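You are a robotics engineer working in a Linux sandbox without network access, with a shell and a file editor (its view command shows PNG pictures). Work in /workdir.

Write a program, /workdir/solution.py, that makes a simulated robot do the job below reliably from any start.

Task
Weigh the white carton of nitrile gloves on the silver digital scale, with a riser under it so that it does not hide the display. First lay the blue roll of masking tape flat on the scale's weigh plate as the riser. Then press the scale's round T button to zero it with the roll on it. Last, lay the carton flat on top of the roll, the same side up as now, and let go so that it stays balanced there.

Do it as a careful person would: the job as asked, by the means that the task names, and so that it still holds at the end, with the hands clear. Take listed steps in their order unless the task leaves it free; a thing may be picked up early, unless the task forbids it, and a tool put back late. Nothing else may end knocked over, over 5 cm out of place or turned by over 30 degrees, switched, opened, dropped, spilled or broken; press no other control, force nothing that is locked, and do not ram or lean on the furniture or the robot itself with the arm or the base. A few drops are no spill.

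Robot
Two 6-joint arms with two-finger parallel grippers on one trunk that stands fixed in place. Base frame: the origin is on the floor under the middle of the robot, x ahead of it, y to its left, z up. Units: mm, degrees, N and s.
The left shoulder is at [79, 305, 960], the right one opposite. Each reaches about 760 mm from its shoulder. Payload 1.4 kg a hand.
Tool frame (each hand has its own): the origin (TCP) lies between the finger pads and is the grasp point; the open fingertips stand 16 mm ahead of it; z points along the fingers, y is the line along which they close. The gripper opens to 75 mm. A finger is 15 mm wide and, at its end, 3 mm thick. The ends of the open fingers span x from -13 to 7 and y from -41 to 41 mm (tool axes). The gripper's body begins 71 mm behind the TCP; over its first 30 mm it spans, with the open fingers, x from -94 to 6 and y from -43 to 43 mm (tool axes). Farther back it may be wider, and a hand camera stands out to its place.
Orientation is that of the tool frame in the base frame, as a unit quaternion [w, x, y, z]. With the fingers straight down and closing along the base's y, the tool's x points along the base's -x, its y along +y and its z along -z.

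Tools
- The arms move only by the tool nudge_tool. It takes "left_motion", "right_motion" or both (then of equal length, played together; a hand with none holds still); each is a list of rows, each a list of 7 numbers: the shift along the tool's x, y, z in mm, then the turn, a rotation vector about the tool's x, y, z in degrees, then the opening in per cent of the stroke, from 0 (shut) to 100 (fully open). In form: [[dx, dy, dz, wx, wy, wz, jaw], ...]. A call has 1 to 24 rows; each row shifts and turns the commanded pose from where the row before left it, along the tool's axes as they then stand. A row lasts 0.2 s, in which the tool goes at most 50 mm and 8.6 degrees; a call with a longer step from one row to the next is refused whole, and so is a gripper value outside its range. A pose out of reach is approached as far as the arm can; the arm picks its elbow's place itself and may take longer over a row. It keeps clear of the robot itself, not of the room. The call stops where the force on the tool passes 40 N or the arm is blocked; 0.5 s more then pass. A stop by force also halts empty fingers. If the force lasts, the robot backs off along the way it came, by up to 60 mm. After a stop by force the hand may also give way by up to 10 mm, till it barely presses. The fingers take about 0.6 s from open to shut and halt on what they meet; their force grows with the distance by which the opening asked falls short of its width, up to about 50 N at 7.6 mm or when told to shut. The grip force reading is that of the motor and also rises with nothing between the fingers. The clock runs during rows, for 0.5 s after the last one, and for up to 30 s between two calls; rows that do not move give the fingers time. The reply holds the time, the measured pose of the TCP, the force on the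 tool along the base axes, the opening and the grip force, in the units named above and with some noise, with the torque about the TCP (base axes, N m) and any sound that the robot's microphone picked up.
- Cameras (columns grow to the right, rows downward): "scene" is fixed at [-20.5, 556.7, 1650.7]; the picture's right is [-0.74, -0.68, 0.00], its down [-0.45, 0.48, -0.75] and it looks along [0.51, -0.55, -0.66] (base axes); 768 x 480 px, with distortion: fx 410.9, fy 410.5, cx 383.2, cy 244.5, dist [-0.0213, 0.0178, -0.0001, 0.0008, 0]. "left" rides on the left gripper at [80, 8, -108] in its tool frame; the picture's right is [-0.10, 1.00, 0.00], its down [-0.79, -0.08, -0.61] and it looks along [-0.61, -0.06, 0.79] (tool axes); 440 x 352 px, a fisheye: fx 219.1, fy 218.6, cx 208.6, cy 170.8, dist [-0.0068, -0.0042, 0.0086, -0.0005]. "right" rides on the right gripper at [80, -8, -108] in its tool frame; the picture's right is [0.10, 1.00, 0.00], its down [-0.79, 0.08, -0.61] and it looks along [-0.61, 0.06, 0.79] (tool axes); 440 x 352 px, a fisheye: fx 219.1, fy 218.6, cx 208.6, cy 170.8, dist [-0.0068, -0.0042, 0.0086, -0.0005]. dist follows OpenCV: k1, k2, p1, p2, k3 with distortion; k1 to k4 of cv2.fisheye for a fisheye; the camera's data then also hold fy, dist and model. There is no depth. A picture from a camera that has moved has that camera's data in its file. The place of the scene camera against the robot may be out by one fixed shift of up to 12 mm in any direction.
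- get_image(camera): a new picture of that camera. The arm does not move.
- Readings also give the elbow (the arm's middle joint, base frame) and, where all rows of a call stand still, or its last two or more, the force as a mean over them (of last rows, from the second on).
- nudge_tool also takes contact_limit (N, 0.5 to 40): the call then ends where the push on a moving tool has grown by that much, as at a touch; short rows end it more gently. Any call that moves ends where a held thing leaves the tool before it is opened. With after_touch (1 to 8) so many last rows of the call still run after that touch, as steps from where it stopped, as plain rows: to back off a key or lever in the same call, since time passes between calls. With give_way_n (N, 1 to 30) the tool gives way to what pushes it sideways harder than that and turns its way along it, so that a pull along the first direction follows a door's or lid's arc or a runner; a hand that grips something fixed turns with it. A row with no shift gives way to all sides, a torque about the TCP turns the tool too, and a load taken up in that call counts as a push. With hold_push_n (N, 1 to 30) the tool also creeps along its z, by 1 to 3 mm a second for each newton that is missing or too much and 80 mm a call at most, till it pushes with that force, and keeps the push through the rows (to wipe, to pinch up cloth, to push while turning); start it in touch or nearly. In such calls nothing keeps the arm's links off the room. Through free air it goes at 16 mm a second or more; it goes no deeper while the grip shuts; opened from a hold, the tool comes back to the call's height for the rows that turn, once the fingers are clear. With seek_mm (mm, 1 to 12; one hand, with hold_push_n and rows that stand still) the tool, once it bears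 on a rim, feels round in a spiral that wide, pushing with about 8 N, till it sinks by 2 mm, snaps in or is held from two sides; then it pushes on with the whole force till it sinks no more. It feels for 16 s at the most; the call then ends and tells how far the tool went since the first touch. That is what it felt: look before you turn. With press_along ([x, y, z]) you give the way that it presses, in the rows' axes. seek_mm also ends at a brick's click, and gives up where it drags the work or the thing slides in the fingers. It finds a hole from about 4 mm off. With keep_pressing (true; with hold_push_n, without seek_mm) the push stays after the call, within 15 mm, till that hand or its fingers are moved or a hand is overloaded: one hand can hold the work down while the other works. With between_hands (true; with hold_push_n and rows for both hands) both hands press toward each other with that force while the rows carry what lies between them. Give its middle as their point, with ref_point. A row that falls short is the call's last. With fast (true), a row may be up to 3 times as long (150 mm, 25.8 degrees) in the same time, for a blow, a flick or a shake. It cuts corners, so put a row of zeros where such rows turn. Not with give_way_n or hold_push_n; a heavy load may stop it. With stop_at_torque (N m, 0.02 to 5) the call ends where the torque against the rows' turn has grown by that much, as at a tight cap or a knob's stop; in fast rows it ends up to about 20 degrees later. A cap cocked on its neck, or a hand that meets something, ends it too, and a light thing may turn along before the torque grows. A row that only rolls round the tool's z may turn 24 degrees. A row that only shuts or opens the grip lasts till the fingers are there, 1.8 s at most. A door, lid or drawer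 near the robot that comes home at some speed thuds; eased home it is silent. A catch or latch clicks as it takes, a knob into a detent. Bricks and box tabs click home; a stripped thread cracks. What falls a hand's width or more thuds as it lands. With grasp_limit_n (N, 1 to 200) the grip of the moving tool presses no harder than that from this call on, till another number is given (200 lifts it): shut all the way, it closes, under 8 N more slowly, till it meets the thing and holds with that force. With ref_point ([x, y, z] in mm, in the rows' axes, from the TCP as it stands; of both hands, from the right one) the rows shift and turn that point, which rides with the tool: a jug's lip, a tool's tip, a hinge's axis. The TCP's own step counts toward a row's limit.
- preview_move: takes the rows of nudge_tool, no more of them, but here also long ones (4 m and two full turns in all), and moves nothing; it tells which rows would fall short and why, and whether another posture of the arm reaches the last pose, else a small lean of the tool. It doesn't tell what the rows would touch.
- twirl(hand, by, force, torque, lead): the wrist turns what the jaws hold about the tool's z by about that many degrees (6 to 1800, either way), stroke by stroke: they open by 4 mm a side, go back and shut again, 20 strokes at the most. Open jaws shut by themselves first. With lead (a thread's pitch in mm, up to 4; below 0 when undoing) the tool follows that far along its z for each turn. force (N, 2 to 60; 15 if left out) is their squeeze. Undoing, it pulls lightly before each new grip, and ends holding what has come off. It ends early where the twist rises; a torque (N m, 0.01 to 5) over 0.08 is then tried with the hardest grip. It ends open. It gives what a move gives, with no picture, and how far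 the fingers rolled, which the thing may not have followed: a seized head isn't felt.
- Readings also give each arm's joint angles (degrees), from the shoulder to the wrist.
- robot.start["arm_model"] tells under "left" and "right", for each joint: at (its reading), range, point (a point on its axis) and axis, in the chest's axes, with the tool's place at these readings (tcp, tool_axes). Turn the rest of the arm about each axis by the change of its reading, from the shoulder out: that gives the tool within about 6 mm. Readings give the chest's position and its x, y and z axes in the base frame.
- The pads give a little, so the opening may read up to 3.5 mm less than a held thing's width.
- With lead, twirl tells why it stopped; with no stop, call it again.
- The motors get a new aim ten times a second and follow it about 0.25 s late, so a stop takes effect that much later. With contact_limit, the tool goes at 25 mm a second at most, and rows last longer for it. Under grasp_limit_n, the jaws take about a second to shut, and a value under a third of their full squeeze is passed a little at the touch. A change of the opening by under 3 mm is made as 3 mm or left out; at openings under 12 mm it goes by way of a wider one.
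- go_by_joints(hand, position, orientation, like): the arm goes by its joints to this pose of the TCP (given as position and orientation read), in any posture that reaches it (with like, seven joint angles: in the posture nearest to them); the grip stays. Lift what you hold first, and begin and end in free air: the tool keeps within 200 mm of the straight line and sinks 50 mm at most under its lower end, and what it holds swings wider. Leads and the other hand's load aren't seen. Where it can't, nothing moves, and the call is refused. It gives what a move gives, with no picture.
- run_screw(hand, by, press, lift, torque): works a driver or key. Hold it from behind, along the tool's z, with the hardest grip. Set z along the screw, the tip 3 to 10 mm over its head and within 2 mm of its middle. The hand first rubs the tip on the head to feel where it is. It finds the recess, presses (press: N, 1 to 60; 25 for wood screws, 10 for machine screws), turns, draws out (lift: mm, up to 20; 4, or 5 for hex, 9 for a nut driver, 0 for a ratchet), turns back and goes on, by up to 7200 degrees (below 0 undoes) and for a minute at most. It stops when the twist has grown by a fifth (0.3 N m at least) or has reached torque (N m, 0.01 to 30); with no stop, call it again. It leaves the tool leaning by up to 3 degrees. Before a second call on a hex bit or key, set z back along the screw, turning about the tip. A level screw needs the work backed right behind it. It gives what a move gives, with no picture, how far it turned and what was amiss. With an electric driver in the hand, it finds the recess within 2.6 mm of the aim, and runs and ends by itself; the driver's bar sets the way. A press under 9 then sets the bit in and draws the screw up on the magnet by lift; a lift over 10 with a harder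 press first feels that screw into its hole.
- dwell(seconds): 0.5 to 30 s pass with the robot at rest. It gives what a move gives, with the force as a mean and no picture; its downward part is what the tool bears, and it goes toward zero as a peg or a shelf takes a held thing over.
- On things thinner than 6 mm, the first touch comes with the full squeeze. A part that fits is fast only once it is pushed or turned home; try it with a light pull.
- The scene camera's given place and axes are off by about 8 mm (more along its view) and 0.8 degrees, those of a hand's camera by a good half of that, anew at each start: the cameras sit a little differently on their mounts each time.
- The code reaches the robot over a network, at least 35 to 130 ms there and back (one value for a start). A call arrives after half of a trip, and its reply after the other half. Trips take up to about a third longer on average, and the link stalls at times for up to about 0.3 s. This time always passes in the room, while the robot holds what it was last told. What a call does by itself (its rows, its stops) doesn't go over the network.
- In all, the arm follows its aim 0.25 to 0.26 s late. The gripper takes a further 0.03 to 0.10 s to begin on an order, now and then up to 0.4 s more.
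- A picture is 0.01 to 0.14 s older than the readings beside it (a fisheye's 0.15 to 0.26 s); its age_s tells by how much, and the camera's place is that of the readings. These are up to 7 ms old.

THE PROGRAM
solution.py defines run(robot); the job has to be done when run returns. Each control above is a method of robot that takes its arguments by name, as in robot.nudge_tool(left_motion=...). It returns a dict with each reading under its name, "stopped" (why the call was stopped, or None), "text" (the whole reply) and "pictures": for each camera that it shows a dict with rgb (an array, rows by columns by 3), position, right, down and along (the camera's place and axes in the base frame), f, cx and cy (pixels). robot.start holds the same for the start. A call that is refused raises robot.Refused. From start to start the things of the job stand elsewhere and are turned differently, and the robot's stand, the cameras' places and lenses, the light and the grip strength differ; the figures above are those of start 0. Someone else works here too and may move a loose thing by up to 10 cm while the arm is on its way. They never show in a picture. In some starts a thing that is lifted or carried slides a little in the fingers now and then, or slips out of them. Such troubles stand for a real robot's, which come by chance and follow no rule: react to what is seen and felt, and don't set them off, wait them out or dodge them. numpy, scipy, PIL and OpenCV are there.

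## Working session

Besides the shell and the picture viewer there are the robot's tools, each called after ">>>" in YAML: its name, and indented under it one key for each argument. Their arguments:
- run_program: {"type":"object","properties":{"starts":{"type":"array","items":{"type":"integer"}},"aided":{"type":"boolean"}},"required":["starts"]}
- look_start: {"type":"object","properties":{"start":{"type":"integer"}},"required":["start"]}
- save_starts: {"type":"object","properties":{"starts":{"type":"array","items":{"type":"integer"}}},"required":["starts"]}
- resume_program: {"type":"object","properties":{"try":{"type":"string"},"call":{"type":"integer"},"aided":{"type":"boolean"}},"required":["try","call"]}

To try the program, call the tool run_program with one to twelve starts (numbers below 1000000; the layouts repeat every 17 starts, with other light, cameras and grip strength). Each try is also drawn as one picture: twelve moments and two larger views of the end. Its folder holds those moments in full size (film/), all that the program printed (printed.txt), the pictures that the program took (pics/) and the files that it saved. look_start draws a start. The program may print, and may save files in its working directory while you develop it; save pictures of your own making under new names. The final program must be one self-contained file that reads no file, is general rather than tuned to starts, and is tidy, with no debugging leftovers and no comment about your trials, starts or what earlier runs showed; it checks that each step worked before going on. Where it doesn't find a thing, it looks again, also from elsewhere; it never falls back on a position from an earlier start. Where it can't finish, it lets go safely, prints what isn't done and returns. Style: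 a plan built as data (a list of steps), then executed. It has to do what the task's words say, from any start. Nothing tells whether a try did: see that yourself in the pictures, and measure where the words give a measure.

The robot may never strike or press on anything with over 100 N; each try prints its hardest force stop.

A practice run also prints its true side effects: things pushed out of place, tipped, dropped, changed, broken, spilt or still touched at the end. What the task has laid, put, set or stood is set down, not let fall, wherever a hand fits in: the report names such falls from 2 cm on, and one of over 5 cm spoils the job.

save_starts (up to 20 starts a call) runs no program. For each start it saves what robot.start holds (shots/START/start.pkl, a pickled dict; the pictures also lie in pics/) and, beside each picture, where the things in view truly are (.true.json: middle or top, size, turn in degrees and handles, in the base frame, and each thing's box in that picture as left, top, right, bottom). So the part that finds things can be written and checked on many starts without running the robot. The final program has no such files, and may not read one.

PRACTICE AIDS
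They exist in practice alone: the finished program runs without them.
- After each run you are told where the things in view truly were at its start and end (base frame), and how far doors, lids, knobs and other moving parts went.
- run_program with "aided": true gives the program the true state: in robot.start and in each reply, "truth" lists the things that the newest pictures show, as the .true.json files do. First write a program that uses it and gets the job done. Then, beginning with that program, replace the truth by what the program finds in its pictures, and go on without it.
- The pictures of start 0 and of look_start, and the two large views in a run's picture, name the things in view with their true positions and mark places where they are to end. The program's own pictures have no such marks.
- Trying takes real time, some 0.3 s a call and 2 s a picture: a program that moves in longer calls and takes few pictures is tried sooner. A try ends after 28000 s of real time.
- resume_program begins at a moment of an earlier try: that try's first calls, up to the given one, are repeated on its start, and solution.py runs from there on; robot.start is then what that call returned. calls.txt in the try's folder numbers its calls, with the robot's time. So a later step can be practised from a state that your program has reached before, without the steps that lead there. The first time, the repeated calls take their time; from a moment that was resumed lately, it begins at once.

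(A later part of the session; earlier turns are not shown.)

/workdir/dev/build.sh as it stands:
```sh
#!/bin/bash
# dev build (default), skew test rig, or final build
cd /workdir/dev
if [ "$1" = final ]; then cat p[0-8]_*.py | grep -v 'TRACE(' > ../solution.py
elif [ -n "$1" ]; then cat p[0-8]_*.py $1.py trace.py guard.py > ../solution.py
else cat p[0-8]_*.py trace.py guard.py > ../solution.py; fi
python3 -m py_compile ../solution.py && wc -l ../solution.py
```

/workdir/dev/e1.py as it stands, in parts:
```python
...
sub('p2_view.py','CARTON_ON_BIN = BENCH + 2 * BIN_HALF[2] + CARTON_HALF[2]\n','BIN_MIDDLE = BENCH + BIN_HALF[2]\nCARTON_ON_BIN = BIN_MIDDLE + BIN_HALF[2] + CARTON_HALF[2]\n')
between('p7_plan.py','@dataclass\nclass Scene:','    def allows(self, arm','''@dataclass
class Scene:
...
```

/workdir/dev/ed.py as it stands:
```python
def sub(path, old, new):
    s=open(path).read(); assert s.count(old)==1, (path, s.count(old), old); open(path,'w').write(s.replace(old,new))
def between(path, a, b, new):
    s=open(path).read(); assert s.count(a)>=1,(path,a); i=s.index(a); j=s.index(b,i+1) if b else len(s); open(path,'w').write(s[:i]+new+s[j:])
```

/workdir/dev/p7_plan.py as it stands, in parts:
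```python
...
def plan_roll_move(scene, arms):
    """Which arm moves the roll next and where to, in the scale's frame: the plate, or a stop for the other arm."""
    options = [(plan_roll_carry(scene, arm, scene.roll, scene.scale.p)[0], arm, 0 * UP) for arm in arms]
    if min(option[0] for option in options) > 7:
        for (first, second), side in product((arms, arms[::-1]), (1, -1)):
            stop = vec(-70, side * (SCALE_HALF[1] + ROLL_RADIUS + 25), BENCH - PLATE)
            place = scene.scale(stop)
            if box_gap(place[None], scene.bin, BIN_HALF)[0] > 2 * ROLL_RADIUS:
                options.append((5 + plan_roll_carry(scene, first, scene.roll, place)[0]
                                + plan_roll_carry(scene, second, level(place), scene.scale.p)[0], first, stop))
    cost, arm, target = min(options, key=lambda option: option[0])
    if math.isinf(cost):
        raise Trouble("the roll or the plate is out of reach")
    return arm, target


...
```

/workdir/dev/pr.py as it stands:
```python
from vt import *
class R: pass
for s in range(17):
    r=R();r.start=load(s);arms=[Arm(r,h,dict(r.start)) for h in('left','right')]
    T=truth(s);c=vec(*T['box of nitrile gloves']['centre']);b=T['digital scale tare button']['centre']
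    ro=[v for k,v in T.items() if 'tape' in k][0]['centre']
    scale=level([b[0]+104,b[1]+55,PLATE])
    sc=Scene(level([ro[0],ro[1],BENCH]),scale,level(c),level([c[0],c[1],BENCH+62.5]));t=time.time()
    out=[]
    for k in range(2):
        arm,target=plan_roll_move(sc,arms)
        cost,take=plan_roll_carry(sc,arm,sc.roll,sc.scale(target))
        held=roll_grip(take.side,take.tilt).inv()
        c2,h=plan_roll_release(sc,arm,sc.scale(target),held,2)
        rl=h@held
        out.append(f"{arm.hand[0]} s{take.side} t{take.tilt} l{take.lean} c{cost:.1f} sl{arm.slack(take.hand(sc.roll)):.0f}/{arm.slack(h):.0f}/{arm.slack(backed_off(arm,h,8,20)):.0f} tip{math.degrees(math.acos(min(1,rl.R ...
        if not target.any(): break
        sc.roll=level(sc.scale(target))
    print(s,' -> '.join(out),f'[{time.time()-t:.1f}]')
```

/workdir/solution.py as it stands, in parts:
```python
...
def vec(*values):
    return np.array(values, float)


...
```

View /tmp/ends.png

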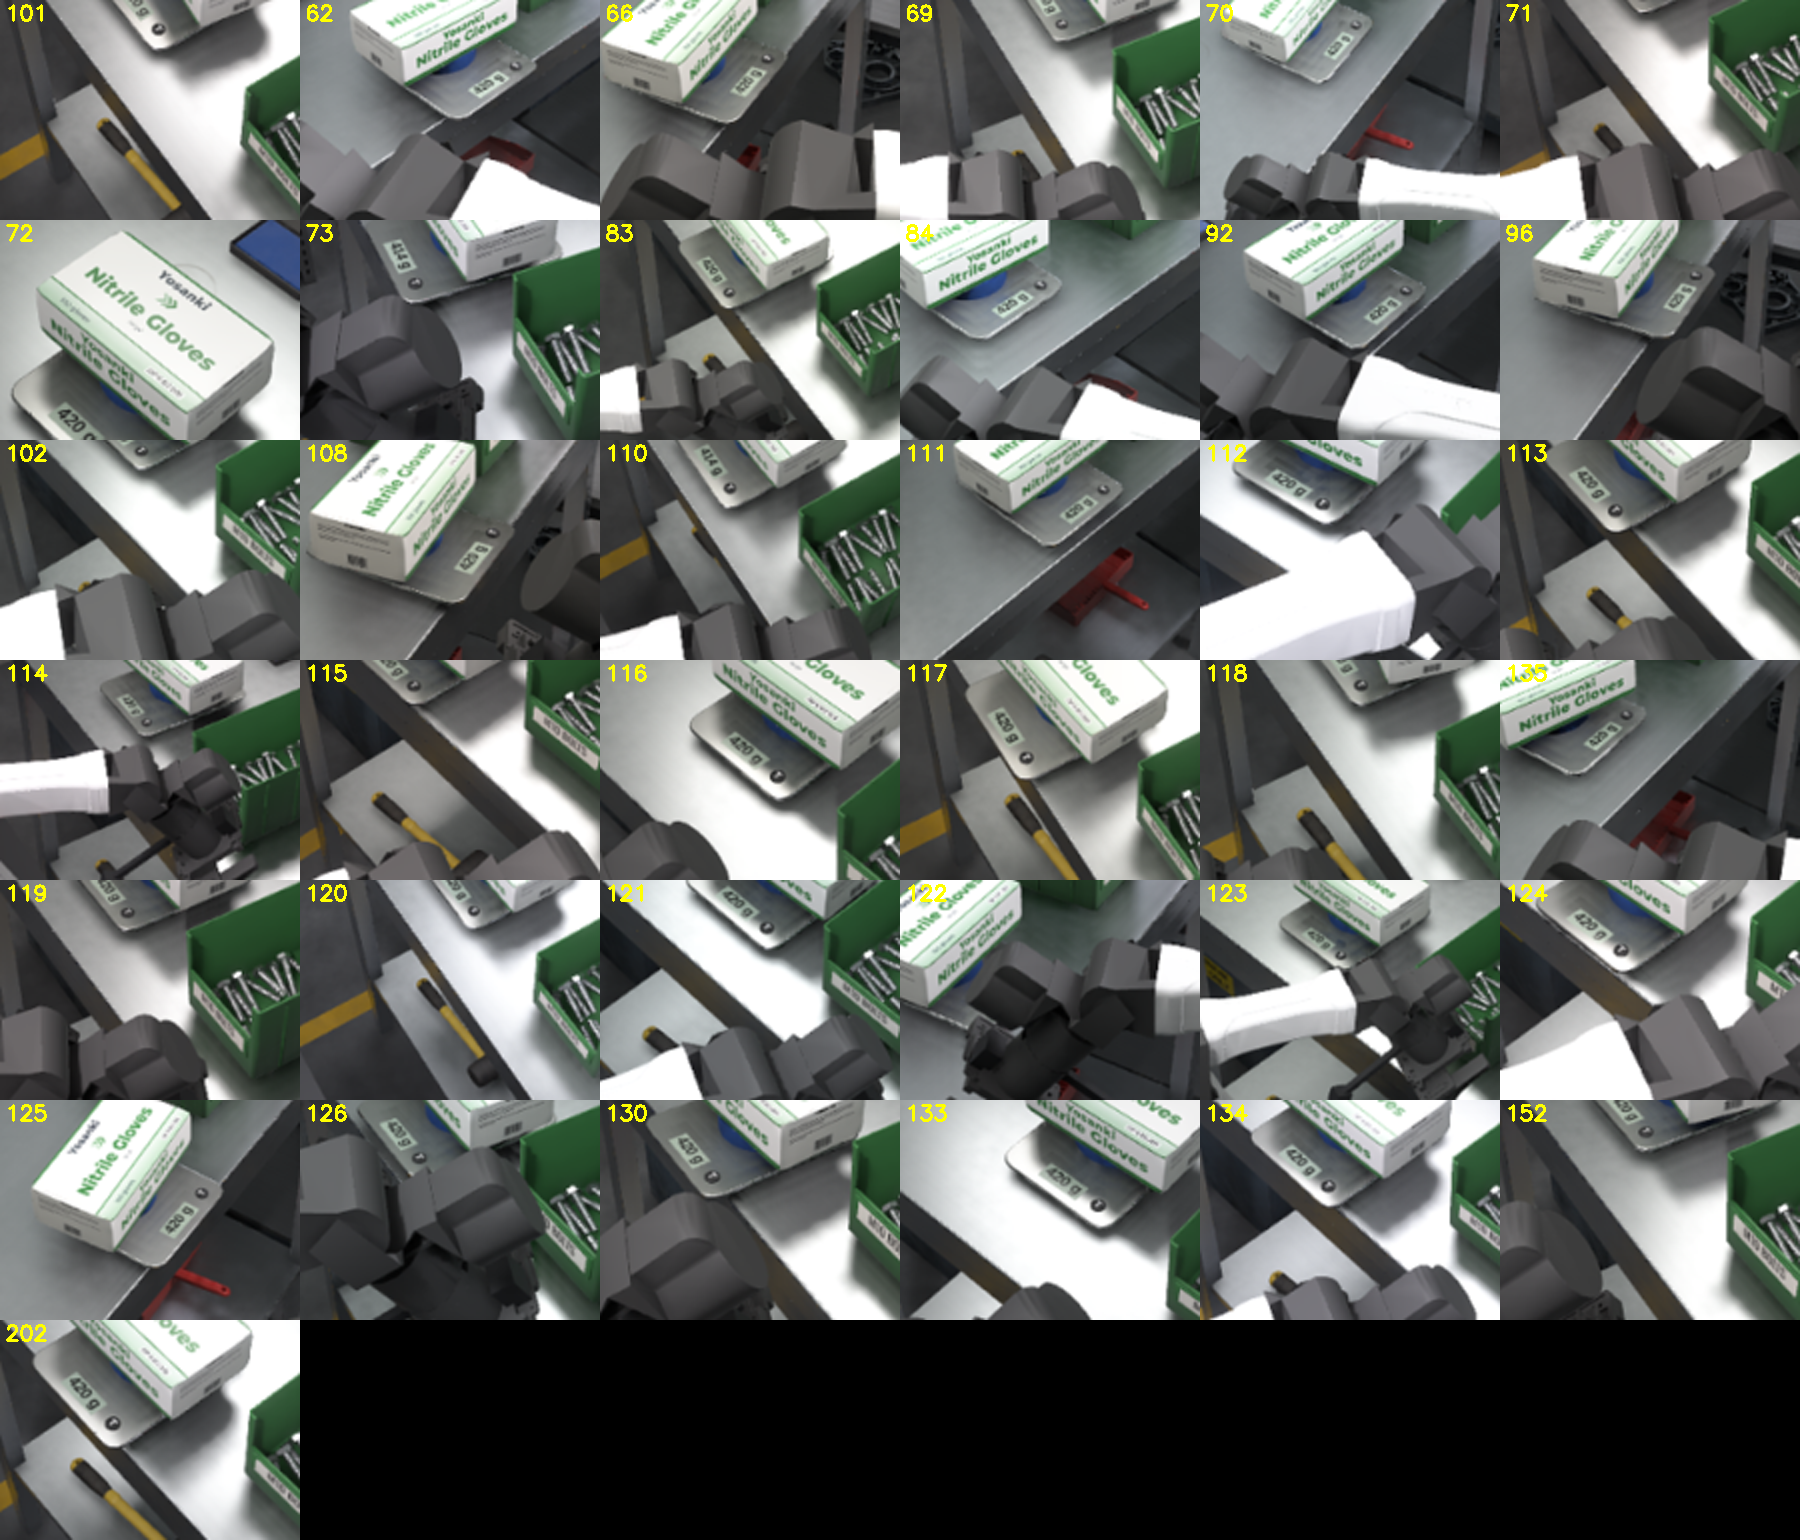

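```bash
cd /workdir/runs; for r in 028_start73 029_start110 031_start162 031_start179 031_start155 030_start124 029_start112 029_start111 028_start92 031_start166; do echo "== $r"; grep -v 'surprise\|score\|learn\|look #' $r/trace.txt | grep -B2 -A5 relax | tail -8 | cut -c1-110 | grep -v 'found\|offset\|STEP'; done
```

```text
== 028_start73
 t127 l [517 93 1028] err [-0.5 -0.1 0.2] [0.1 0.2 -0.1] sl18 w63.9   
 t131 l [517 93 1013] err [-0.4 -0.1 -0.3] [0 -0.2 -0] sl14 w63.9   
 t133 l [516 92 1013] err [0 0 0] [0 0 0] sl14 w63.9 relax  
 grip 75.0 75.0 0.1
 t137 l [487 129 1012] err [0.5 -0.5 -1.9] [0.1 0.3 0.2] sl10 w75.0   
 t139 l [370 119 1007] err [-1.1 0.4 -1.4] [0.3 0.5 -0.2] sl2 w75.0   
== 029_start110
 t128 l [506 84 1028] err [0.9 0.6 -0.5] [0 0.1 0.3] sl20 w64.1   
 t132 l [506 84 1013] err [-0.2 1 0.8] [0.1 -0 0.3] sl16 w64.1   
 t134 l [506 85 1014] err [0 0 0] [0 0 0] sl16 w64.1 relax  
 grip 75.0 75.0 0.0
 t138 l [477 121 1012] err [-0.6 -0.6 -1.9] [0.2 0.2 0.2] sl13 w75.0   
 t140 l [359 114 1008] err [1.8 0.4 1.1] [0.2 0.1 -0.2] sl1 w75.0   
== 031_start162
 t149 r [582 30 1027] err [-1.6 -0.2 2.7] [0.4 -0.2 -0.1] sl25 w64.2   
 t153 r [582 30 1012] err [-0.1 -0.3 4.9] [-0.3 -0.3 0.3] sl25 w64.2   
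 t155 r [582 30 1018] err [0 0 0] [0 0 0] sl24 w64.2 relax  
 grip 75.0 75.0 0.0
 t160 r [552 67 1016] err [0.6 -0.8 2] [0.4 -0.3 0.1] sl22 w75.0   
 t162 r [436 63 1015] err [-0.1 1.8 -1] [-0.3 0.2 -0.1] sl12 w75.0   
== 031_start179
 t136 r [585 28 1028] err [-0.4 -1.4 2.9] [0.6 -0.5 -0.2] sl25 w64.2   
 t139 r [585 28 1013] err [0.1 -0.2 2.5] [-0.5 0 -0.1] sl25 w64.0   
 t142 r [585 27 1016] err [0 0 0] [0 0 0] sl24 w64.0 relax  
 grip 75.0 75.0 0.0
 t146 r [556 64 1015] err [0.1 -1.7 3.4] [0.1 -0.2 0.1] sl22 w75.0   
 t148 r [440 61 1012] err [-1.2 -0.7 -1.9] [-0.3 0.3 0] sl12 w75.0   
== 031_start155
 t147 l [575 38 1028] err [0.6 -0.3 1.6] [-0.1 -0.1 -0] sl25 w64.1   
 t151 l [575 38 1013] err [-0.6 -0 -0.4] [-0.5 0.3 0.1] sl22 w64.1   
 t153 l [575 38 1013] err [0 0 0] [0 0 0] sl22 w64.1 relax  
 grip 75.0 74.9 0.0
 t157 l [550 77 1011] err [0.8 -0.2 -3.3] [0.3 0.5 0.3] sl17 w74.9   
 t159 l [431 81 1008] err [0.3 -0.2 1.6] [0.3 -0.1 0.1] sl7 w74.9   
== 030_start124
 t129 l [514 87 1027] err [0 -0.8 0.4] [-0.2 -0.2 0.1] sl20 w64.1   
 t133 l [514 87 1012] err [0.2 -0.3 -0.6] [0.1 0.4 -0] sl16 w64.1   
 t135 l [515 87 1012] err [0 0 0] [0 0 0] sl17 w64.1 relax  
 grip 75.0 75.1 0.0
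 t139 l [486 123 1011] err [-1 -0.7 -1.3] [0.2 0.1 0.2] sl13 w75.1   
 t141 l [368 114 1009] err [-1.6 2 -3.1] [0.2 0.9 -0.1] sl3 w75.1   
== 029_start112
 t136 l [532 73 1027] err [-0.7 -0.2 1.4] [-0.2 -0.3 -0.1] sl20 w64.2   
 t140 l [532 73 1012] err [-1.2 -0.9 -0.8] [-0.4 0.2 -0.4] sl17 w64.2   
 t142 l [531 72 1012] err [0 0 0] [0 0 0] sl16 w64.2 relax  
 grip 75.0 75.0 0.0
 t146 l [502 108 1010] err [0.2 -0.3 -0.9] [0.2 0 0.1] sl12 w75.0   
 t149 l [384 98 1006] err [0.5 0.1 0.4] [0.1 -0.1 -0.2] sl4 w75.0   
== 029_start111
 t150 r [586 21 1028] err [-0.1 -1 2.8] [0.2 -0 -0] sl27 w64.4   
 t153 r [586 21 1013] err [0.1 -0.2 2.3] [0 -0.3 0] sl27 w64.4   
 t156 r [587 20 1015] err [0 0 0] [0 0 0] sl27 w64.4 relax  
 grip 75.0 75.1 0.1
 t160 r [557 58 1015] err [0.4 -0.3 1.4] [-0.1 -0 0.2] sl23 w75.1   
 t162 r [441 54 1015] err [-0.4 -0.3 -3.2] [-0.2 0.3 0.2] sl12 w75.1   
== 028_start92
 t132 l [534 88 1028] err [0.4 0.7 0.8] [-0.1 0 0.1] sl22 w64.2   
 t136 l [534 88 1013] err [-0 -0.5 -1.1] [-0.5 0.2 -0.1] sl19 w64.2   
 t138 l [534 88 1012] err [0 0 0] [0 0 0] sl18 w64.2 relax  
 grip 75.0 75.0 0.0
 t142 l [507 126 1011] err [0.6 0.2 -3.2] [0.2 0.2 0.2] sl14 w75.0   
 t144 l [389 123 1008] err [-1.2 -2.4 0.7] [-0.3 0.3 -0] sl6 w75.0   
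== 031_start166
 t128 l [616 184 1028] err [-0.2 -0.9 1.8] [-0.1 -0.4 -0.4] sl27 w64.1   
 t132 l [616 184 1013] err [-0.4 0.6 -0.1] [-0.4 0.2 -0.1] sl25 w64.1   
 t134 l [616 184 1013] err [0 0 0] [0 0 0] sl25 w64.1 relax  
 grip 75.0 74.9 0.1
 t139 l [587 221 1012] err [-0.1 0.3 -4.7] [0.1 0.4 0.1] sl21 w74.9   
 t141 l [469 213 1010] err [0.1 0.4 -1.3] [0.1 0.5 0.1] sl10 w74.9   
```

```bash
cd /workdir/runs; python3 - <<'E'
import cv2,numpy as np,glob
rows=[]
for s,ids in ((201,(2,3,4,5,6)),(209,(3,4,5,6,7))):
    fs=sorted(glob.glob(f'032_start{s}/film/*.png'));r=[]
    for i in ids:
        c=cv2.imread(fs[i])[70:330,130:480].copy();cv2.putText(c,f'{s} '+fs[i].split('_')[-1][:-4],(5,20),0,.6,(0,255,255),2);r.append(c)
    rows.append(np.hstack(r))
cv2.imwrite('/tmp/d.png',np.vstack(rows))
E
cmp ../solution.py ../solution_final_a.py && echo same
```

```text
same
```

View /tmp/d.png

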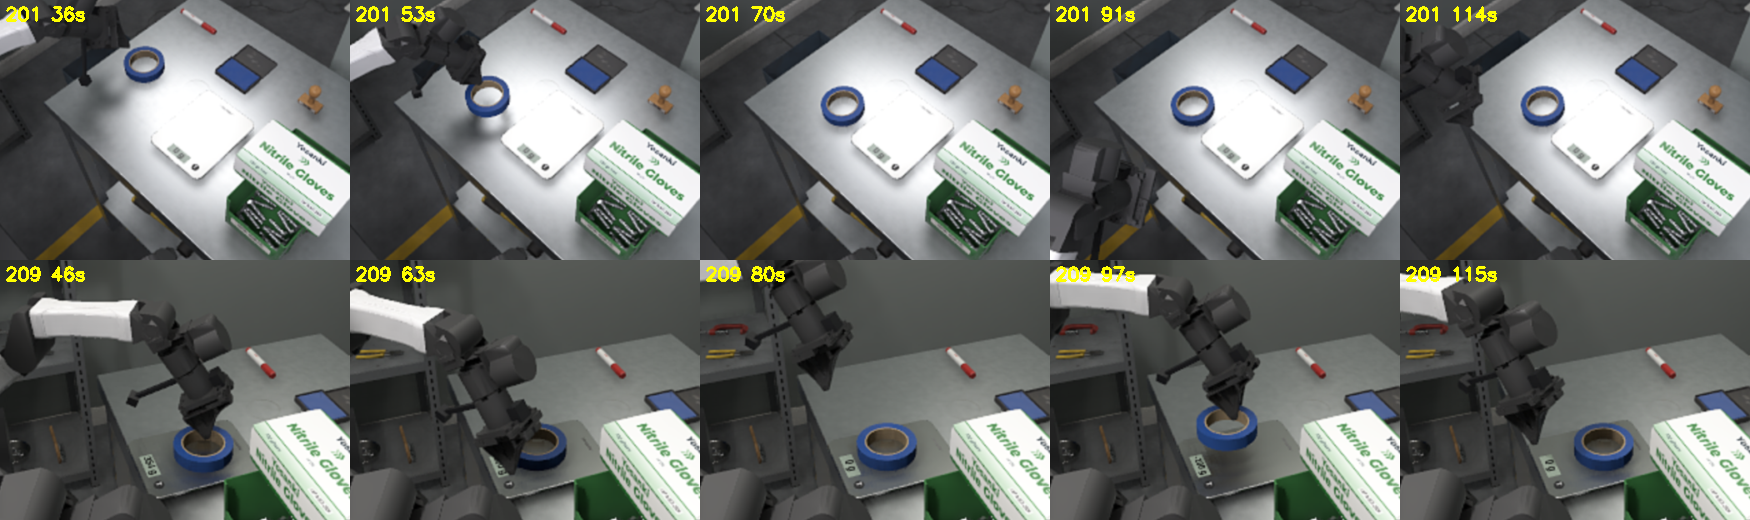

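```bash
cd /workdir/dev; python3 - <<'E'
from ed import *
sub('p7_plan.py','stop = vec(-70, side','stop = vec(-88, side')
E
timeout 250 python3 pr.py | grep '^14\|^16\|^9'; ./build.sh final; timeout 250 python3 mock.py 1 | tail -2; cp ../solution.py ../solution_final_b.py
```

```text
9 l s1 t45 l0 c2.7 sl54/15/13 tip4 short0 [0.6]
14 l s1 t45 l24 c14.6 sl10/25/24 tip0 short0 -> r s-1 t45 l0 c2.7 sl20/17/15 tip4 short0 [2.0]
16 l s1 t45 l0 c6.1 sl65/10/9 tip12 short1 [1.5]
1776 ../solution.py
Not done: lay the roll on the weigh plate; zero the scale with its T button; lay the carton on the roll; take the hands clear.
MOCK done 1 484 calls 49.6s
```

>>> run_program:
  starts: [218,235,252,269,212,213,214,215,216,220,237,219]

```text
start 218: the program ran to its end; ended at 209 s after 147 calls; force stops 0; side effects: none; picture: runs/037_start218/film.png
truly, at the start (base frame, mm): masking tape middle [711.0, 111.0, 952.0], turned -38.0 degrees; digital scale pan top [676.0, -160.0, 958.0], turned -90.0 degrees; digital scale tare button middle [572.0, -215.0, 959.0], slid to -0.0 (shut 0.0, open 2.0); box of nitrile gloves middle [640.0, -420.0, 1098.0], turned -90.0 degrees; bolt middle [566.0, -391.0, 960.0], turned -96.0 degrees; bolt middle [578.0, -387.0, 953.0], turned -94.0 degrees; bolt middle [588.0, -388.0, 960.0], turned -97.0 degrees; bolt middle [610.0, -387.0, 953.0], turned -70.0 degrees; bolt middle [625.0, -386.0, 956.0], turned -89.0 degrees; bolt middle [639.0, -387.0, 953.0], turned -105.0 degrees; bolt middle [649.0, -389.0, 959.0], turned -112.0 degrees; parts bin middle [640.0, -420.0, 1002.0], turned -90.0 degrees; bolt middle [672.0, -387.0, 953.0], turned -86.0 degrees; digital scale middle [658.0, -160.0, 949.0], turned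 -90.0 degrees
truly, at the end (base frame, mm): masking tape middle [677.0, -161.0, 970.0], turned -107.0 degrees; digital scale pan top [676.0, -160.0, 958.0], turned -90.0 degrees; digital scale tare button middle [572.0, -215.0, 959.0], slid to -0.0 (shut 0.0, open 2.0); box of nitrile gloves middle [676.0, -161.0, 1016.0], turned -87.0 degrees; bolt middle [565.0, -391.0, 959.0], turned -96.0 degrees; bolt middle [578.0, -387.0, 953.0], turned -94.0 degrees; bolt middle [588.0, -388.0, 960.0], turned -97.0 degrees; bolt middle [610.0, -387.0, 953.0], turned -70.0 degrees; bolt middle [625.0, -387.0, 956.0], turned -89.0 degrees; bolt middle [639.0, -387.0, 953.0], turned -105.0 degrees; parts bin middle [640.0, -420.0, 1002.0], turned -90.0 degrees; bolt middle [649.0, -389.0, 959.0], turned -111.0 degrees; bolt middle [672.0, -387.0, 953.0], turned -86.0 degrees; bolt middle [697.0, -388.0, 953.0], turned -110.0 degrees; digital scale middle [658.0, -160.0, 949.0], turned -90.0 degrees; bolt middle [728.0, -387.0, 953.0], turned -94.0 degrees
truly, parts that move: digital scale tare button slides from 0 (shut) to 2 (open) mm: -0 at the start, -0 to 2 on the way, -0 at the end
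Done: the carton lies on the roll on the zeroed scale.

start 235: the program ran to its end; ended at 203 s after 137 calls; force stops 0; side effects: none; picture: runs/037_start235/film.png
truly, at the start (base frame, mm): masking tape middle [711.0, 111.0, 952.0], turned -38.0 degrees; digital scale pan top [676.0, -160.0, 958.0], turned -90.0 degrees; digital scale tare button middle [572.0, -215.0, 959.0], slid to -0.0 (shut 0.0, open 2.0); box of nitrile gloves middle [640.0, -420.0, 1098.0], turned -90.0 degrees; bolt middle [566.0, -391.0, 960.0], turned -96.0 degrees; bolt middle [578.0, -387.0, 953.0], turned -94.0 degrees; bolt middle [588.0, -388.0, 960.0], turned -97.0 degrees; bolt middle [566.0, -453.0, 958.0], turned 82.0 degrees; bolt middle [610.0, -387.0, 953.0], turned -70.0 degrees; bolt middle [579.0, -453.0, 953.0], turned 95.0 degrees; bolt middle [587.0, -449.0, 961.0], turned 78.0 degrees; bolt middle [625.0, -386.0, 956.0], turned -89.0 degrees; bolt middle [612.0, -452.0, 953.0], turned 66.0 degrees; bolt middle [639.0, -387.0, 953.0], turned -105.0 degrees; bolt middle [622.0, -455.0, 958.0], turned 86.0 degrees; bolt middle [649.0, -389.0, 959.0], turned -112.0 degrees
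truly, at the end (base frame, mm): masking tape middle [681.0, -160.0, 970.0], turned -115.0 degrees; digital scale pan top [676.0, -160.0, 958.0], turned -90.0 degrees; digital scale tare button middle [572.0, -215.0, 959.0], slid to -0.0 (shut 0.0, open 2.0); box of nitrile gloves middle [680.0, -161.0, 1016.0], turned -88.0 degrees; bolt middle [565.0, -391.0, 959.0], turned -96.0 degrees; bolt middle [566.0, -453.0, 958.0], turned 82.0 degrees; bolt middle [578.0, -387.0, 953.0], turned -95.0 degrees; bolt middle [588.0, -388.0, 960.0], turned -97.0 degrees; bolt middle [579.0, -453.0, 953.0], turned 95.0 degrees; bolt middle [587.0, -449.0, 961.0], turned 78.0 degrees; bolt middle [610.0, -387.0, 953.0], turned -70.0 degrees; bolt middle [612.0, -452.0, 953.0], turned 66.0 degrees; bolt middle [625.0, -387.0, 956.0], turned -89.0 degrees; bolt middle [622.0, -455.0, 958.0], turned 86.0 degrees; bolt middle [639.0, -387.0, 953.0], turned -104.0 degrees; parts bin middle [640.0, -420.0, 1002.0], turned -90.0 degrees
truly, parts that move: digital scale tare button slides from 0 (shut) to 2 (open) mm: -0 at the start, -0 to 2 on the way, -0 at the end
Done: the carton lies on the roll on the zeroed scale.

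start 252: the program ran to its end; ended at 267 s after 185 calls; force stops 0; side effects: none; picture: runs/037_start252/film.png
truly, at the start (base frame, mm): masking tape middle [711.0, 111.0, 952.0], turned -38.0 degrees; digital scale pan top [676.0, -160.0, 958.0], turned -90.0 degrees; digital scale tare button middle [572.0, -215.0, 959.0], slid to -0.0 (shut 0.0, open 2.0); box of nitrile gloves middle [640.0, -420.0, 1098.0], turned -90.0 degrees; bolt middle [566.0, -391.0, 960.0], turned -96.0 degrees; bolt middle [578.0, -387.0, 953.0], turned -94.0 degrees; bolt middle [588.0, -388.0, 960.0], turned -97.0 degrees; bolt middle [566.0, -453.0, 958.0], turned 82.0 degrees; bolt middle [610.0, -387.0, 953.0], turned -70.0 degrees; bolt middle [579.0, -453.0, 953.0], turned 95.0 degrees; bolt middle [587.0, -449.0, 961.0], turned 78.0 degrees; bolt middle [625.0, -386.0, 956.0], turned -89.0 degrees; bolt middle [612.0, -452.0, 953.0], turned 66.0 degrees; bolt middle [639.0, -387.0, 953.0], turned -105.0 degrees; bolt middle [622.0, -455.0, 958.0], turned 86.0 degrees; bolt middle [649.0, -389.0, 959.0], turned -112.0 degrees
truly, at the end (base frame, mm): masking tape middle [675.0, -162.0, 970.0], turned -75.0 degrees; digital scale pan top [676.0, -160.0, 958.0], turned -90.0 degrees; digital scale tare button middle [572.0, -215.0, 959.0], slid to -0.0 (shut 0.0, open 2.0); box of nitrile gloves middle [677.0, -164.0, 1016.0], turned -89.0 degrees; bolt middle [565.0, -391.0, 959.0], turned -96.0 degrees; bolt middle [566.0, -453.0, 958.0], turned 82.0 degrees; bolt middle [578.0, -387.0, 953.0], turned -95.0 degrees; bolt middle [588.0, -389.0, 960.0], turned -97.0 degrees; bolt middle [579.0, -453.0, 953.0], turned 95.0 degrees; bolt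 middle [587.0, -449.0, 961.0], turned 78.0 degrees; bolt middle [610.0, -387.0, 953.0], turned -70.0 degrees; bolt middle [612.0, -452.0, 953.0], turned 66.0 degrees; bolt middle [625.0, -386.0, 956.0], turned -89.0 degrees; bolt middle [622.0, -455.0, 958.0], turned 86.0 degrees; bolt middle [639.0, -387.0, 953.0], turned -104.0 degrees; parts bin middle [640.0, -420.0, 1002.0], turned -90.0 degrees
truly, parts that move: digital scale tare button slides from 0 (shut) to 2 (open) mm: -0 at the start, -0 to 1.7 on the way, -0 at the end
While trying to zero the scale with its T button: the roll has shifted.
This has not worked yet: zero the scale with its T button.
Done: the carton lies on the roll on the zeroed scale.

start 269: the program ran to its end; ended at 199 s after 138 calls; force stops 0; side effects: none; picture: runs/037_start269/film.png
truly, at the start (base frame, mm): masking tape middle [711.0, 111.0, 952.0], turned -38.0 degrees; digital scale pan top [676.0, -160.0, 958.0], turned -90.0 degrees; digital scale tare button middle [572.0, -215.0, 959.0], slid to -0.0 (shut 0.0, open 2.0); box of nitrile gloves middle [640.0, -420.0, 1098.0], turned -90.0 degrees; bolt middle [566.0, -391.0, 960.0], turned -96.0 degrees; bolt middle [578.0, -387.0, 953.0], turned -94.0 degrees; bolt middle [588.0, -388.0, 960.0], turned -97.0 degrees; bolt middle [610.0, -387.0, 953.0], turned -70.0 degrees; bolt middle [579.0, -453.0, 953.0], turned 95.0 degrees; bolt middle [587.0, -449.0, 961.0], turned 78.0 degrees; bolt middle [625.0, -386.0, 956.0], turned -89.0 degrees; bolt middle [612.0, -452.0, 953.0], turned 66.0 degrees; bolt middle [639.0, -387.0, 953.0], turned -105.0 degrees; bolt middle [622.0, -455.0, 958.0], turned 86.0 degrees; bolt middle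 [649.0, -389.0, 959.0], turned -112.0 degrees; parts bin middle [640.0, -420.0, 1002.0], turned -90.0 degrees
truly, at the end (base frame, mm): masking tape middle [674.0, -163.0, 970.0], turned -93.0 degrees; digital scale pan top [676.0, -160.0, 958.0], turned -90.0 degrees; digital scale tare button middle [572.0, -215.0, 959.0], slid to -0.0 (shut 0.0, open 2.0); box of nitrile gloves middle [674.0, -164.0, 1016.0], turned -88.0 degrees; bolt middle [565.0, -391.0, 959.0], turned -96.0 degrees; bolt middle [578.0, -387.0, 953.0], turned -94.0 degrees; bolt middle [579.0, -453.0, 953.0], turned 95.0 degrees; bolt middle [588.0, -388.0, 960.0], turned -97.0 degrees; bolt middle [587.0, -449.0, 961.0], turned 78.0 degrees; bolt middle [610.0, -387.0, 953.0], turned -70.0 degrees; bolt middle [612.0, -452.0, 953.0], turned 66.0 degrees; bolt middle [625.0, -386.0, 956.0], turned -89.0 degrees; bolt middle [622.0, -455.0, 958.0], turned 86.0 degrees; bolt middle [639.0, -387.0, 953.0], turned -105.0 degrees; parts bin middle [640.0, -420.0, 1002.0], turned -90.0 degrees; bolt middle [642.0, -453.0, 953.0], turned 86.0 degrees
truly, parts that move: digital scale tare button slides from 0 (shut) to 2 (open) mm: -0 at the start, -0 to 1.5 on the way, -0 at the end
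Done: the carton lies on the roll on the zeroed scale.

start 212: the program ran to its end; ended at 152 s after 105 calls; force stops 0; side effects: none; picture: runs/037_start212/film.png
truly, at the start (base frame, mm): masking tape middle [569.0, 210.0, 952.0], turned 63.0 degrees; digital scale pan top [503.0, -10.0, 958.0], turned -90.0 degrees; digital scale tare button middle [399.0, -65.0, 959.0], slid to -0.0 (shut 0.0, open 2.0); box of nitrile gloves middle [540.0, -270.0, 1098.0], turned -90.0 degrees; bolt middle [452.0, -303.0, 953.0], turned 75.0 degrees; bolt middle [466.0, -303.0, 958.0], turned 82.0 degrees; bolt middle [479.0, -303.0, 953.0], turned 95.0 degrees; bolt middle [487.0, -299.0, 961.0], turned 78.0 degrees; bolt middle [512.0, -302.0, 953.0], turned 66.0 degrees; bolt middle [447.0, -238.0, 953.0], turned -109.0 degrees; bolt middle [522.0, -305.0, 958.0], turned 86.0 degrees; bolt middle [466.0, -241.0, 960.0], turned -96.0 degrees; bolt middle [478.0, -237.0, 953.0], turned -94.0 degrees; bolt middle [488.0, -238.0, 960.0], turned -97.0 degrees; bolt middle [542.0, -303.0, 953.0], turned 86.0 degrees; bolt middle [510.0, -237.0, 953.0], turned -70.0 degrees
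truly, at the end (base frame, mm): masking tape middle [503.0, -12.0, 970.0], turned 40.0 degrees; digital scale pan top [503.0, -10.0, 958.0], turned -90.0 degrees; digital scale tare button middle [399.0, -65.0, 959.0], slid to -0.0 (shut 0.0, open 2.0); box of nitrile gloves middle [501.0, -10.0, 1016.0], turned -89.0 degrees; bolt middle [452.0, -303.0, 953.0], turned 75.0 degrees; bolt middle [466.0, -303.0, 958.0], turned 82.0 degrees; bolt middle [479.0, -303.0, 953.0], turned 95.0 degrees; bolt middle [487.0, -299.0, 961.0], turned 78.0 degrees; bolt middle [447.0, -238.0, 953.0], turned -109.0 degrees; bolt middle [465.0, -241.0, 959.0], turned -96.0 degrees; bolt middle [512.0, -302.0, 953.0], turned 66.0 degrees; bolt middle [522.0, -305.0, 958.0], turned 86.0 degrees; bolt middle [478.0, -237.0, 953.0], turned -94.0 degrees; bolt middle [488.0, -238.0, 960.0], turned -97.0 degrees; bolt middle [542.0, -303.0, 953.0], turned 86.0 degrees; bolt middle [510.0, -237.0, 953.0], turned -70.0 degrees
truly, parts that move: digital scale tare button slides from 0 (shut) to 2 (open) mm: -0 at the start, -0 to 2 on the way, -0 at the end
Done: the carton lies on the roll on the zeroed scale.

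start 213: the program ran to its end; ended at 181 s after 121 calls; force stops 0; side effects: none; picture: runs/037_start213/film.png
truly, at the start (base frame, mm): masking tape middle [622.0, 190.0, 952.0], turned 8.0 degrees; digital scale pan top [581.0, -60.0, 958.0], turned -90.0 degrees; digital scale tare button middle [477.0, -115.0, 959.0], slid to -0.0 (shut 0.0, open 2.0); box of nitrile gloves middle [640.0, -320.0, 1098.0], turned -90.0 degrees; bolt middle [566.0, -291.0, 960.0], turned -96.0 degrees; bolt middle [566.0, -353.0, 958.0], turned 82.0 degrees; bolt middle [578.0, -287.0, 953.0], turned -94.0 degrees; bolt middle [579.0, -353.0, 953.0], turned 95.0 degrees; bolt middle [588.0, -288.0, 960.0], turned -97.0 degrees; bolt middle [587.0, -349.0, 961.0], turned 78.0 degrees; bolt middle [610.0, -287.0, 953.0], turned -70.0 degrees; bolt middle [612.0, -352.0, 953.0], turned 66.0 degrees; bolt middle [625.0, -286.0, 956.0], turned -89.0 degrees; bolt middle [622.0, -355.0, 958.0], turned 86.0 degrees; bolt middle [639.0, -287.0, 953.0], turned -105.0 degrees; bolt middle [642.0, -353.0, 953.0], turned 86.0 degrees
truly, at the end (base frame, mm): masking tape middle [578.0, -62.0, 970.0], turned -11.0 degrees; digital scale pan top [581.0, -60.0, 958.0], turned -90.0 degrees; digital scale tare button middle [477.0, -115.0, 959.0], slid to -0.0 (shut 0.0, open 2.0); box of nitrile gloves middle [570.0, -66.0, 1016.0], turned -92.0 degrees; bolt middle [566.0, -353.0, 958.0], turned 82.0 degrees; bolt middle [579.0, -353.0, 953.0], turned 95.0 degrees; bolt middle [565.0, -291.0, 959.0], turned -96.0 degrees; bolt middle [587.0, -349.0, 961.0], turned 78.0 degrees; bolt middle [578.0, -287.0, 953.0], turned -95.0 degrees; bolt middle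 [588.0, -289.0, 960.0], turned -97.0 degrees; bolt middle [612.0, -352.0, 953.0], turned 66.0 degrees; bolt middle [622.0, -355.0, 958.0], turned 86.0 degrees; bolt middle [610.0, -287.0, 953.0], turned -70.0 degrees; bolt middle [642.0, -353.0, 953.0], turned 86.0 degrees; bolt middle [625.0, -287.0, 956.0], turned -89.0 degrees; parts bin middle [640.0, -320.0, 1002.0], turned -90.0 degrees
truly, parts that move: digital scale tare button slides from 0 (shut) to 2 (open) mm: -0 at the start, -0 to 1.6 on the way, -0 at the end
Done: the carton lies on the roll on the zeroed scale.

start 214: the program ran to its end; ended at 220 s after 151 calls; force stops 0; side effects: none; picture: runs/037_start214/film.png
truly, at the start (base frame, mm): masking tape middle [555.0, 234.0, 952.0], turned 140.0 degrees; digital scale pan top [538.0, -22.0, 958.0], turned -90.0 degrees; digital scale tare button middle [434.0, -77.0, 959.0], slid to -0.0 (shut 0.0, open 2.0); box of nitrile gloves middle [540.0, -320.0, 1098.0], turned -90.0 degrees; bolt middle [452.0, -353.0, 953.0], turned 75.0 degrees; bolt middle [466.0, -353.0, 958.0], turned 82.0 degrees; bolt middle [479.0, -353.0, 953.0], turned 95.0 degrees; bolt middle [487.0, -349.0, 961.0], turned 78.0 degrees; bolt middle [447.0, -288.0, 953.0], turned -109.0 degrees; bolt middle [466.0, -291.0, 960.0], turned -96.0 degrees; bolt middle [512.0, -352.0, 953.0], turned 66.0 degrees; bolt middle [478.0, -287.0, 953.0], turned -94.0 degrees; bolt middle [522.0, -355.0, 958.0], turned 86.0 degrees; bolt middle [488.0, -288.0, 960.0], turned -97.0 degrees; bolt middle [542.0, -353.0, 953.0], turned 86.0 degrees; bolt middle [510.0, -287.0, 953.0], turned -70.0 degrees
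truly, at the end (base frame, mm): masking tape middle [536.0, -19.0, 970.0], turned 139.0 degrees; digital scale pan top [538.0, -22.0, 958.0], turned -90.0 degrees; digital scale tare button middle [434.0, -77.0, 959.0], slid to -0.0 (shut 0.0, open 2.0); box of nitrile gloves middle [536.0, -18.0, 1016.0], turned -88.0 degrees; bolt middle [466.0, -353.0, 958.0], turned 82.0 degrees; bolt middle [479.0, -353.0, 953.0], turned 95.0 degrees; bolt middle [487.0, -349.0, 961.0], turned 78.0 degrees; bolt middle [447.0, -288.0, 953.0], turned -109.0 degrees; bolt middle [465.0, -291.0, 959.0], turned -96.0 degrees; bolt middle [512.0, -352.0, 953.0], turned 66.0 degrees; bolt middle [478.0, -287.0, 953.0], turned -94.0 degrees; bolt middle [488.0, -288.0, 960.0], turned -97.0 degrees; bolt middle [522.0, -355.0, 958.0], turned 86.0 degrees; bolt middle [510.0, -287.0, 953.0], turned -70.0 degrees; bolt middle [542.0, -353.0, 953.0], turned 86.0 degrees; parts bin middle [540.0, -320.0, 1002.0], turned -90.0 degrees
truly, parts that move: digital scale tare button slides from 0 (shut) to 2 (open) mm: -0 at the start, -0 to 1.9 on the way, -0 at the end
While trying to zero the scale with its T button: the roll has shifted.
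This has not worked yet: zero the scale with its T button.
Done: the carton lies on the roll on the zeroed scale.

start 215: the program ran to its end; ended at 193 s after 130 calls; force stops 0; side effects: none; picture: runs/037_start215/film.png
truly, at the start (base frame, mm): masking tape middle [577.0, 254.0, 952.0], turned -157.0 degrees; digital scale pan top [588.0, -10.0, 958.0], turned -90.0 degrees; digital scale tare button middle [484.0, -65.0, 959.0], slid to -0.0 (shut 0.0, open 2.0); box of nitrile gloves middle [690.0, -270.0, 1098.0], turned -90.0 degrees; bolt middle [616.0, -241.0, 960.0], turned -96.0 degrees; bolt middle [629.0, -303.0, 953.0], turned 95.0 degrees; bolt middle [628.0, -237.0, 953.0], turned -94.0 degrees; bolt middle [637.0, -299.0, 961.0], turned 78.0 degrees; bolt middle [638.0, -238.0, 960.0], turned -97.0 degrees; bolt middle [660.0, -237.0, 953.0], turned -70.0 degrees; bolt middle [675.0, -236.0, 956.0], turned -89.0 degrees; bolt middle [692.0, -303.0, 953.0], turned 86.0 degrees; bolt middle [689.0, -237.0, 953.0], turned -105.0 degrees; digital scale middle [570.0, -10.0, 949.0], turned -90.0 degrees; parts bin middle [690.0, -270.0, 1002.0], turned -90.0 degrees; bolt middle [706.0, -302.0, 953.0], turned 97.0 degrees
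truly, at the end (base frame, mm): masking tape middle [588.0, -12.0, 970.0], turned -165.0 degrees; digital scale pan top [588.0, -10.0, 958.0], turned -90.0 degrees; digital scale tare button middle [484.0, -65.0, 959.0], slid to -0.0 (shut 0.0, open 2.0); box of nitrile gloves middle [590.0, -11.0, 1016.0], turned -87.0 degrees; bolt middle [629.0, -303.0, 953.0], turned 95.0 degrees; bolt middle [637.0, -299.0, 961.0], turned 78.0 degrees; bolt middle [615.0, -241.0, 959.0], turned -96.0 degrees; bolt middle [628.0, -237.0, 953.0], turned -94.0 degrees; bolt middle [638.0, -238.0, 960.0], turned -97.0 degrees; bolt middle [660.0, -237.0, 953.0], turned -70.0 degrees; bolt middle [692.0, -303.0, 953.0], turned 86.0 degrees; bolt middle [675.0, -236.0, 956.0], turned -89.0 degrees; parts bin middle [690.0, -270.0, 1002.0], turned -90.0 degrees; bolt middle [706.0, -302.0, 953.0], turned 97.0 degrees; bolt middle [689.0, -237.0, 953.0], turned -105.0 degrees; bolt middle [699.0, -239.0, 959.0], turned -112.0 degrees
truly, parts that move: digital scale tare button slides from 0 (shut) to 2 (open) mm: -0 at the start, -0 to 2 on the way, -0 at the end
While trying to lay the roll on the weigh plate: the left arm was stopped (stopped in row 6 (left hand): the held thing left the tool; the commanded pose is now the measured one).
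This has not worked yet: lay the roll on the weigh plate.
Done: the carton lies on the roll on the zeroed scale.

start 216: the program ran to its end; ended at 153 s after 107 calls; force stops 0; side effects: none; picture: runs/037_start216/film.png
truly, at the start (base frame, mm): masking tape middle [582.0, 263.0, 952.0], turned -57.0 degrees; digital scale pan top [538.0, 72.0, 958.0], turned -90.0 degrees; digital scale tare button middle [434.0, 17.0, 959.0], slid to -0.0 (shut 0.0, open 2.0); box of nitrile gloves middle [540.0, -220.0, 1098.0], turned -90.0 degrees; digital scale middle [520.0, 72.0, 949.0], turned -90.0 degrees; parts bin middle [540.0, -220.0, 1002.0], turned -90.0 degrees; bolt middle [510.0, -187.0, 953.0], turned -70.0 degrees; bolt middle [525.0, -186.0, 956.0], turned -89.0 degrees; bolt middle [539.0, -187.0, 953.0], turned -105.0 degrees; raw timing cover middle [178.0, -734.0, 735.0], turned -93.0 degrees; bolt middle [549.0, -189.0, 959.0], turned -112.0 degrees
truly, at the end (base frame, mm): masking tape middle [537.0, 77.0, 970.0], turned -79.0 degrees; digital scale pan top [538.0, 72.0, 958.0], turned -90.0 degrees; digital scale tare button middle [434.0, 17.0, 959.0], slid to -0.0 (shut 0.0, open 2.0); box of nitrile gloves middle [535.0, 76.0, 1016.0], turned -87.0 degrees; bolt middle [465.0, -191.0, 959.0], turned -96.0 degrees; bolt middle [478.0, -187.0, 953.0], turned -94.0 degrees; bolt middle [488.0, -188.0, 960.0], turned -97.0 degrees; parts bin middle [540.0, -220.0, 1002.0], turned -90.0 degrees; bolt middle [510.0, -187.0, 953.0], turned -70.0 degrees; bolt middle [525.0, -186.0, 956.0], turned -89.0 degrees; bolt middle [539.0, -187.0, 953.0], turned -105.0 degrees; bolt middle [549.0, -189.0, 959.0],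 turned -112.0 degrees; bolt middle [572.0, -187.0, 953.0], turned -86.0 degrees; bolt middle [597.0, -188.0, 953.0], turned -110.0 degrees; digital scale middle [520.0, 72.0, 949.0], turned -90.0 degrees; bolt middle [628.0, -187.0, 953.0], turned -94.0 degrees
truly, parts that move: digital scale tare button slides from 0 (shut) to 2 (open) mm: -0 at the start, -0 to 2 on the way, -0 at the end
Done: the carton lies on the roll on the zeroed scale.

start 220: the program ran to its end; ended at 176 s after 115 calls; force stops 0; side effects: none; picture: runs/037_start220/film.png
truly, at the start (base frame, mm): masking tape middle [573.0, 248.0, 952.0], turned -7.0 degrees; digital scale pan top [688.0, 42.0, 958.0], turned -90.0 degrees; digital scale tare button middle [584.0, -13.0, 959.0], slid to -0.0 (shut 0.0, open 2.0); box of nitrile gloves middle [690.0, -270.0, 1098.0], turned -90.0 degrees; bolt middle [616.0, -303.0, 958.0], turned 82.0 degrees; bolt middle [629.0, -303.0, 953.0], turned 95.0 degrees; bolt middle [637.0, -299.0, 961.0], turned 78.0 degrees; bolt middle [672.0, -305.0, 958.0], turned 86.0 degrees; bolt middle [692.0, -303.0, 953.0], turned 86.0 degrees; parts bin middle [690.0, -270.0, 1002.0], turned -90.0 degrees; bolt middle [706.0, -302.0, 953.0], turned 97.0 degrees; digital scale middle [670.0, 42.0, 949.0], turned -90.0 degrees
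truly, at the end (base frame, mm): masking tape middle [688.0, 37.0, 970.0], turned -21.0 degrees; digital scale pan top [688.0, 42.0, 958.0], turned -90.0 degrees; digital scale tare button middle [584.0, -13.0, 959.0], slid to -0.0 (shut 0.0, open 2.0); box of nitrile gloves middle [685.0, 34.0, 1016.0], turned -118.0 degrees; bolt middle [616.0, -303.0, 958.0], turned 82.0 degrees; bolt middle [629.0, -303.0, 953.0], turned 95.0 degrees; bolt middle [637.0, -299.0, 961.0], turned 78.0 degrees; bolt middle [672.0, -305.0, 958.0], turned 86.0 degrees; bolt middle [692.0, -303.0, 953.0], turned 86.0 degrees; parts bin middle [690.0, -270.0, 1002.0], turned -90.0 degrees; bolt middle [706.0, -302.0, 953.0], turned 97.0 degrees; bolt middle [721.0, -302.0, 953.0], turned 107.0 degrees
truly, parts that move: digital scale tare button slides from 0 (shut) to 2 (open) mm: -0 at the start, -0 to 0.9 on the way, -0 at the end
Done: the carton lies on the roll on the zeroed scale.

start 237: the program ran to its end; ended at 176 s after 115 calls; force stops 0; side effects: none; picture: runs/037_start237/film.png
truly, at the start (base frame, mm): masking tape middle [573.0, 248.0, 952.0], turned -7.0 degrees; digital scale pan top [688.0, 42.0, 958.0], turned -90.0 degrees; digital scale tare button middle [584.0, -13.0, 959.0], slid to -0.0 (shut 0.0, open 2.0); box of nitrile gloves middle [690.0, -270.0, 1098.0], turned -90.0 degrees; bolt middle [616.0, -303.0, 958.0], turned 82.0 degrees; bolt middle [616.0, -241.0, 960.0], turned -96.0 degrees; bolt middle [628.0, -237.0, 953.0], turned -94.0 degrees; bolt middle [638.0, -238.0, 960.0], turned -97.0 degrees; bolt middle [660.0, -237.0, 953.0], turned -70.0 degrees; bolt middle [675.0, -236.0, 956.0], turned -89.0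 degrees; bolt middle [689.0, -237.0, 953.0], turned -105.0 degrees; parts bin middle [690.0, -270.0, 1002.0], turned -90.0 degrees; bolt middle [699.0, -239.0, 959.0], turned -112.0 degrees; bolt middle [722.0, -237.0, 953.0], turned -86.0 degrees
truly, at the end (base frame, mm): masking tape middle [692.0, 37.0, 970.0], turned -11.0 degrees; digital scale pan top [688.0, 42.0, 958.0], turned -90.0 degrees; digital scale tare button middle [584.0, -13.0, 959.0], slid to -0.0 (shut 0.0, open 2.0); box of nitrile gloves middle [694.0, 35.0, 1016.0], turned -109.0 degrees; bolt middle [616.0, -303.0, 958.0], turned 82.0 degrees; bolt middle [615.0, -241.0, 959.0], turned -96.0 degrees; bolt middle [628.0, -237.0, 953.0], turned -94.0 degrees; bolt middle [638.0, -238.0, 960.0], turned -97.0 degrees; bolt middle [660.0, -237.0, 953.0], turned -70.0 degrees; bolt middle [675.0, -236.0, 956.0], turned -89.0 degrees; parts bin middle [690.0, -270.0, 1002.0], turned -90.0 degrees; bolt middle [689.0, -237.0, 953.0], turned -104.0 degrees; bolt middle [699.0, -239.0, 959.0], turned -111.0 degrees
truly, parts that move: digital scale tare button slides from 0 (shut) to 2 (open) mm: -0 at the start, -0 to 2 on the way, -0 at the end
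Done: the carton lies on the roll on the zeroed scale.

start 219: the program ran to its end; ended at 158 s after 109 calls; force stops 0; side effects: none; picture: runs/037_start219/film.png
truly, at the start (base frame, mm): masking tape middle [506.0, 216.0, 952.0], turned -128.0 degrees; digital scale pan top [551.0, -10.0, 958.0], turned -90.0 degrees; digital scale tare button middle [447.0, -65.0, 959.0], slid to -0.0 (shut 0.0, open 2.0); box of nitrile gloves middle [640.0, -270.0, 1098.0], turned -90.0 degrees; bolt middle [566.0, -303.0, 958.0], turned 82.0 degrees; bolt middle [566.0, -241.0, 960.0], turned -96.0 degrees; bolt middle [579.0, -303.0, 953.0], turned 95.0 degrees; bolt middle [578.0, -237.0, 953.0], turned -94.0 degrees; bolt middle [587.0, -299.0, 961.0], turned 78.0 degrees; bolt middle [588.0, -238.0, 960.0], turned -97.0 degrees; bolt middle [612.0, -302.0, 953.0], turned 66.0 degrees; bolt middle [610.0, -237.0, 953.0], turned -70.0 degrees; bolt middle [622.0, -305.0, 958.0], turned 86.0 degrees; bolt middle [625.0, -236.0, 956.0], turned -89.0 degrees; bolt middle [642.0, -303.0, 953.0], turned 86.0 degrees; bolt middle [639.0, -237.0, 953.0], turned -105.0 degrees
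truly, at the end (base frame, mm): masking tape middle [551.0, -11.0, 970.0], turned -146.0 degrees; digital scale pan top [551.0, -10.0, 958.0], turned -90.0 degrees; digital scale tare button middle [447.0, -65.0, 959.0], slid to -0.0 (shut 0.0, open 2.0); box of nitrile gloves middle [547.0, -8.0, 1016.0], turned -90.0 degrees; bolt middle [566.0, -303.0, 958.0], turned 82.0 degrees; bolt middle [579.0, -303.0, 953.0], turned 95.0 degrees; bolt middle [587.0, -299.0, 961.0], turned 78.0 degrees; bolt middle [565.0, -241.0, 959.0], turned -96.0 degrees; bolt middle [612.0, -302.0, 953.0], turned 66.0 degrees; bolt middle [578.0, -237.0, 953.0], turned -94.0 degrees; bolt middle [588.0, -238.0, 960.0], turned -97.0 degrees; bolt middle [622.0, -305.0, 958.0], turned 86.0 degrees; bolt middle [610.0, -237.0, 953.0], turned -70.0 degrees; bolt middle [642.0, -303.0, 953.0], turned 86.0 degrees; parts bin middle [640.0, -270.0, 1002.0], turned -90.0 degrees; bolt middle [625.0, -236.0, 956.0], turned -89.0 degrees
truly, parts that move: digital scale tare button slides from 0 (shut) to 2 (open) mm: -0 at the start, -0 to 2 on the way, -0 at the end
Done: the carton lies on the roll on the zeroed scale.
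```

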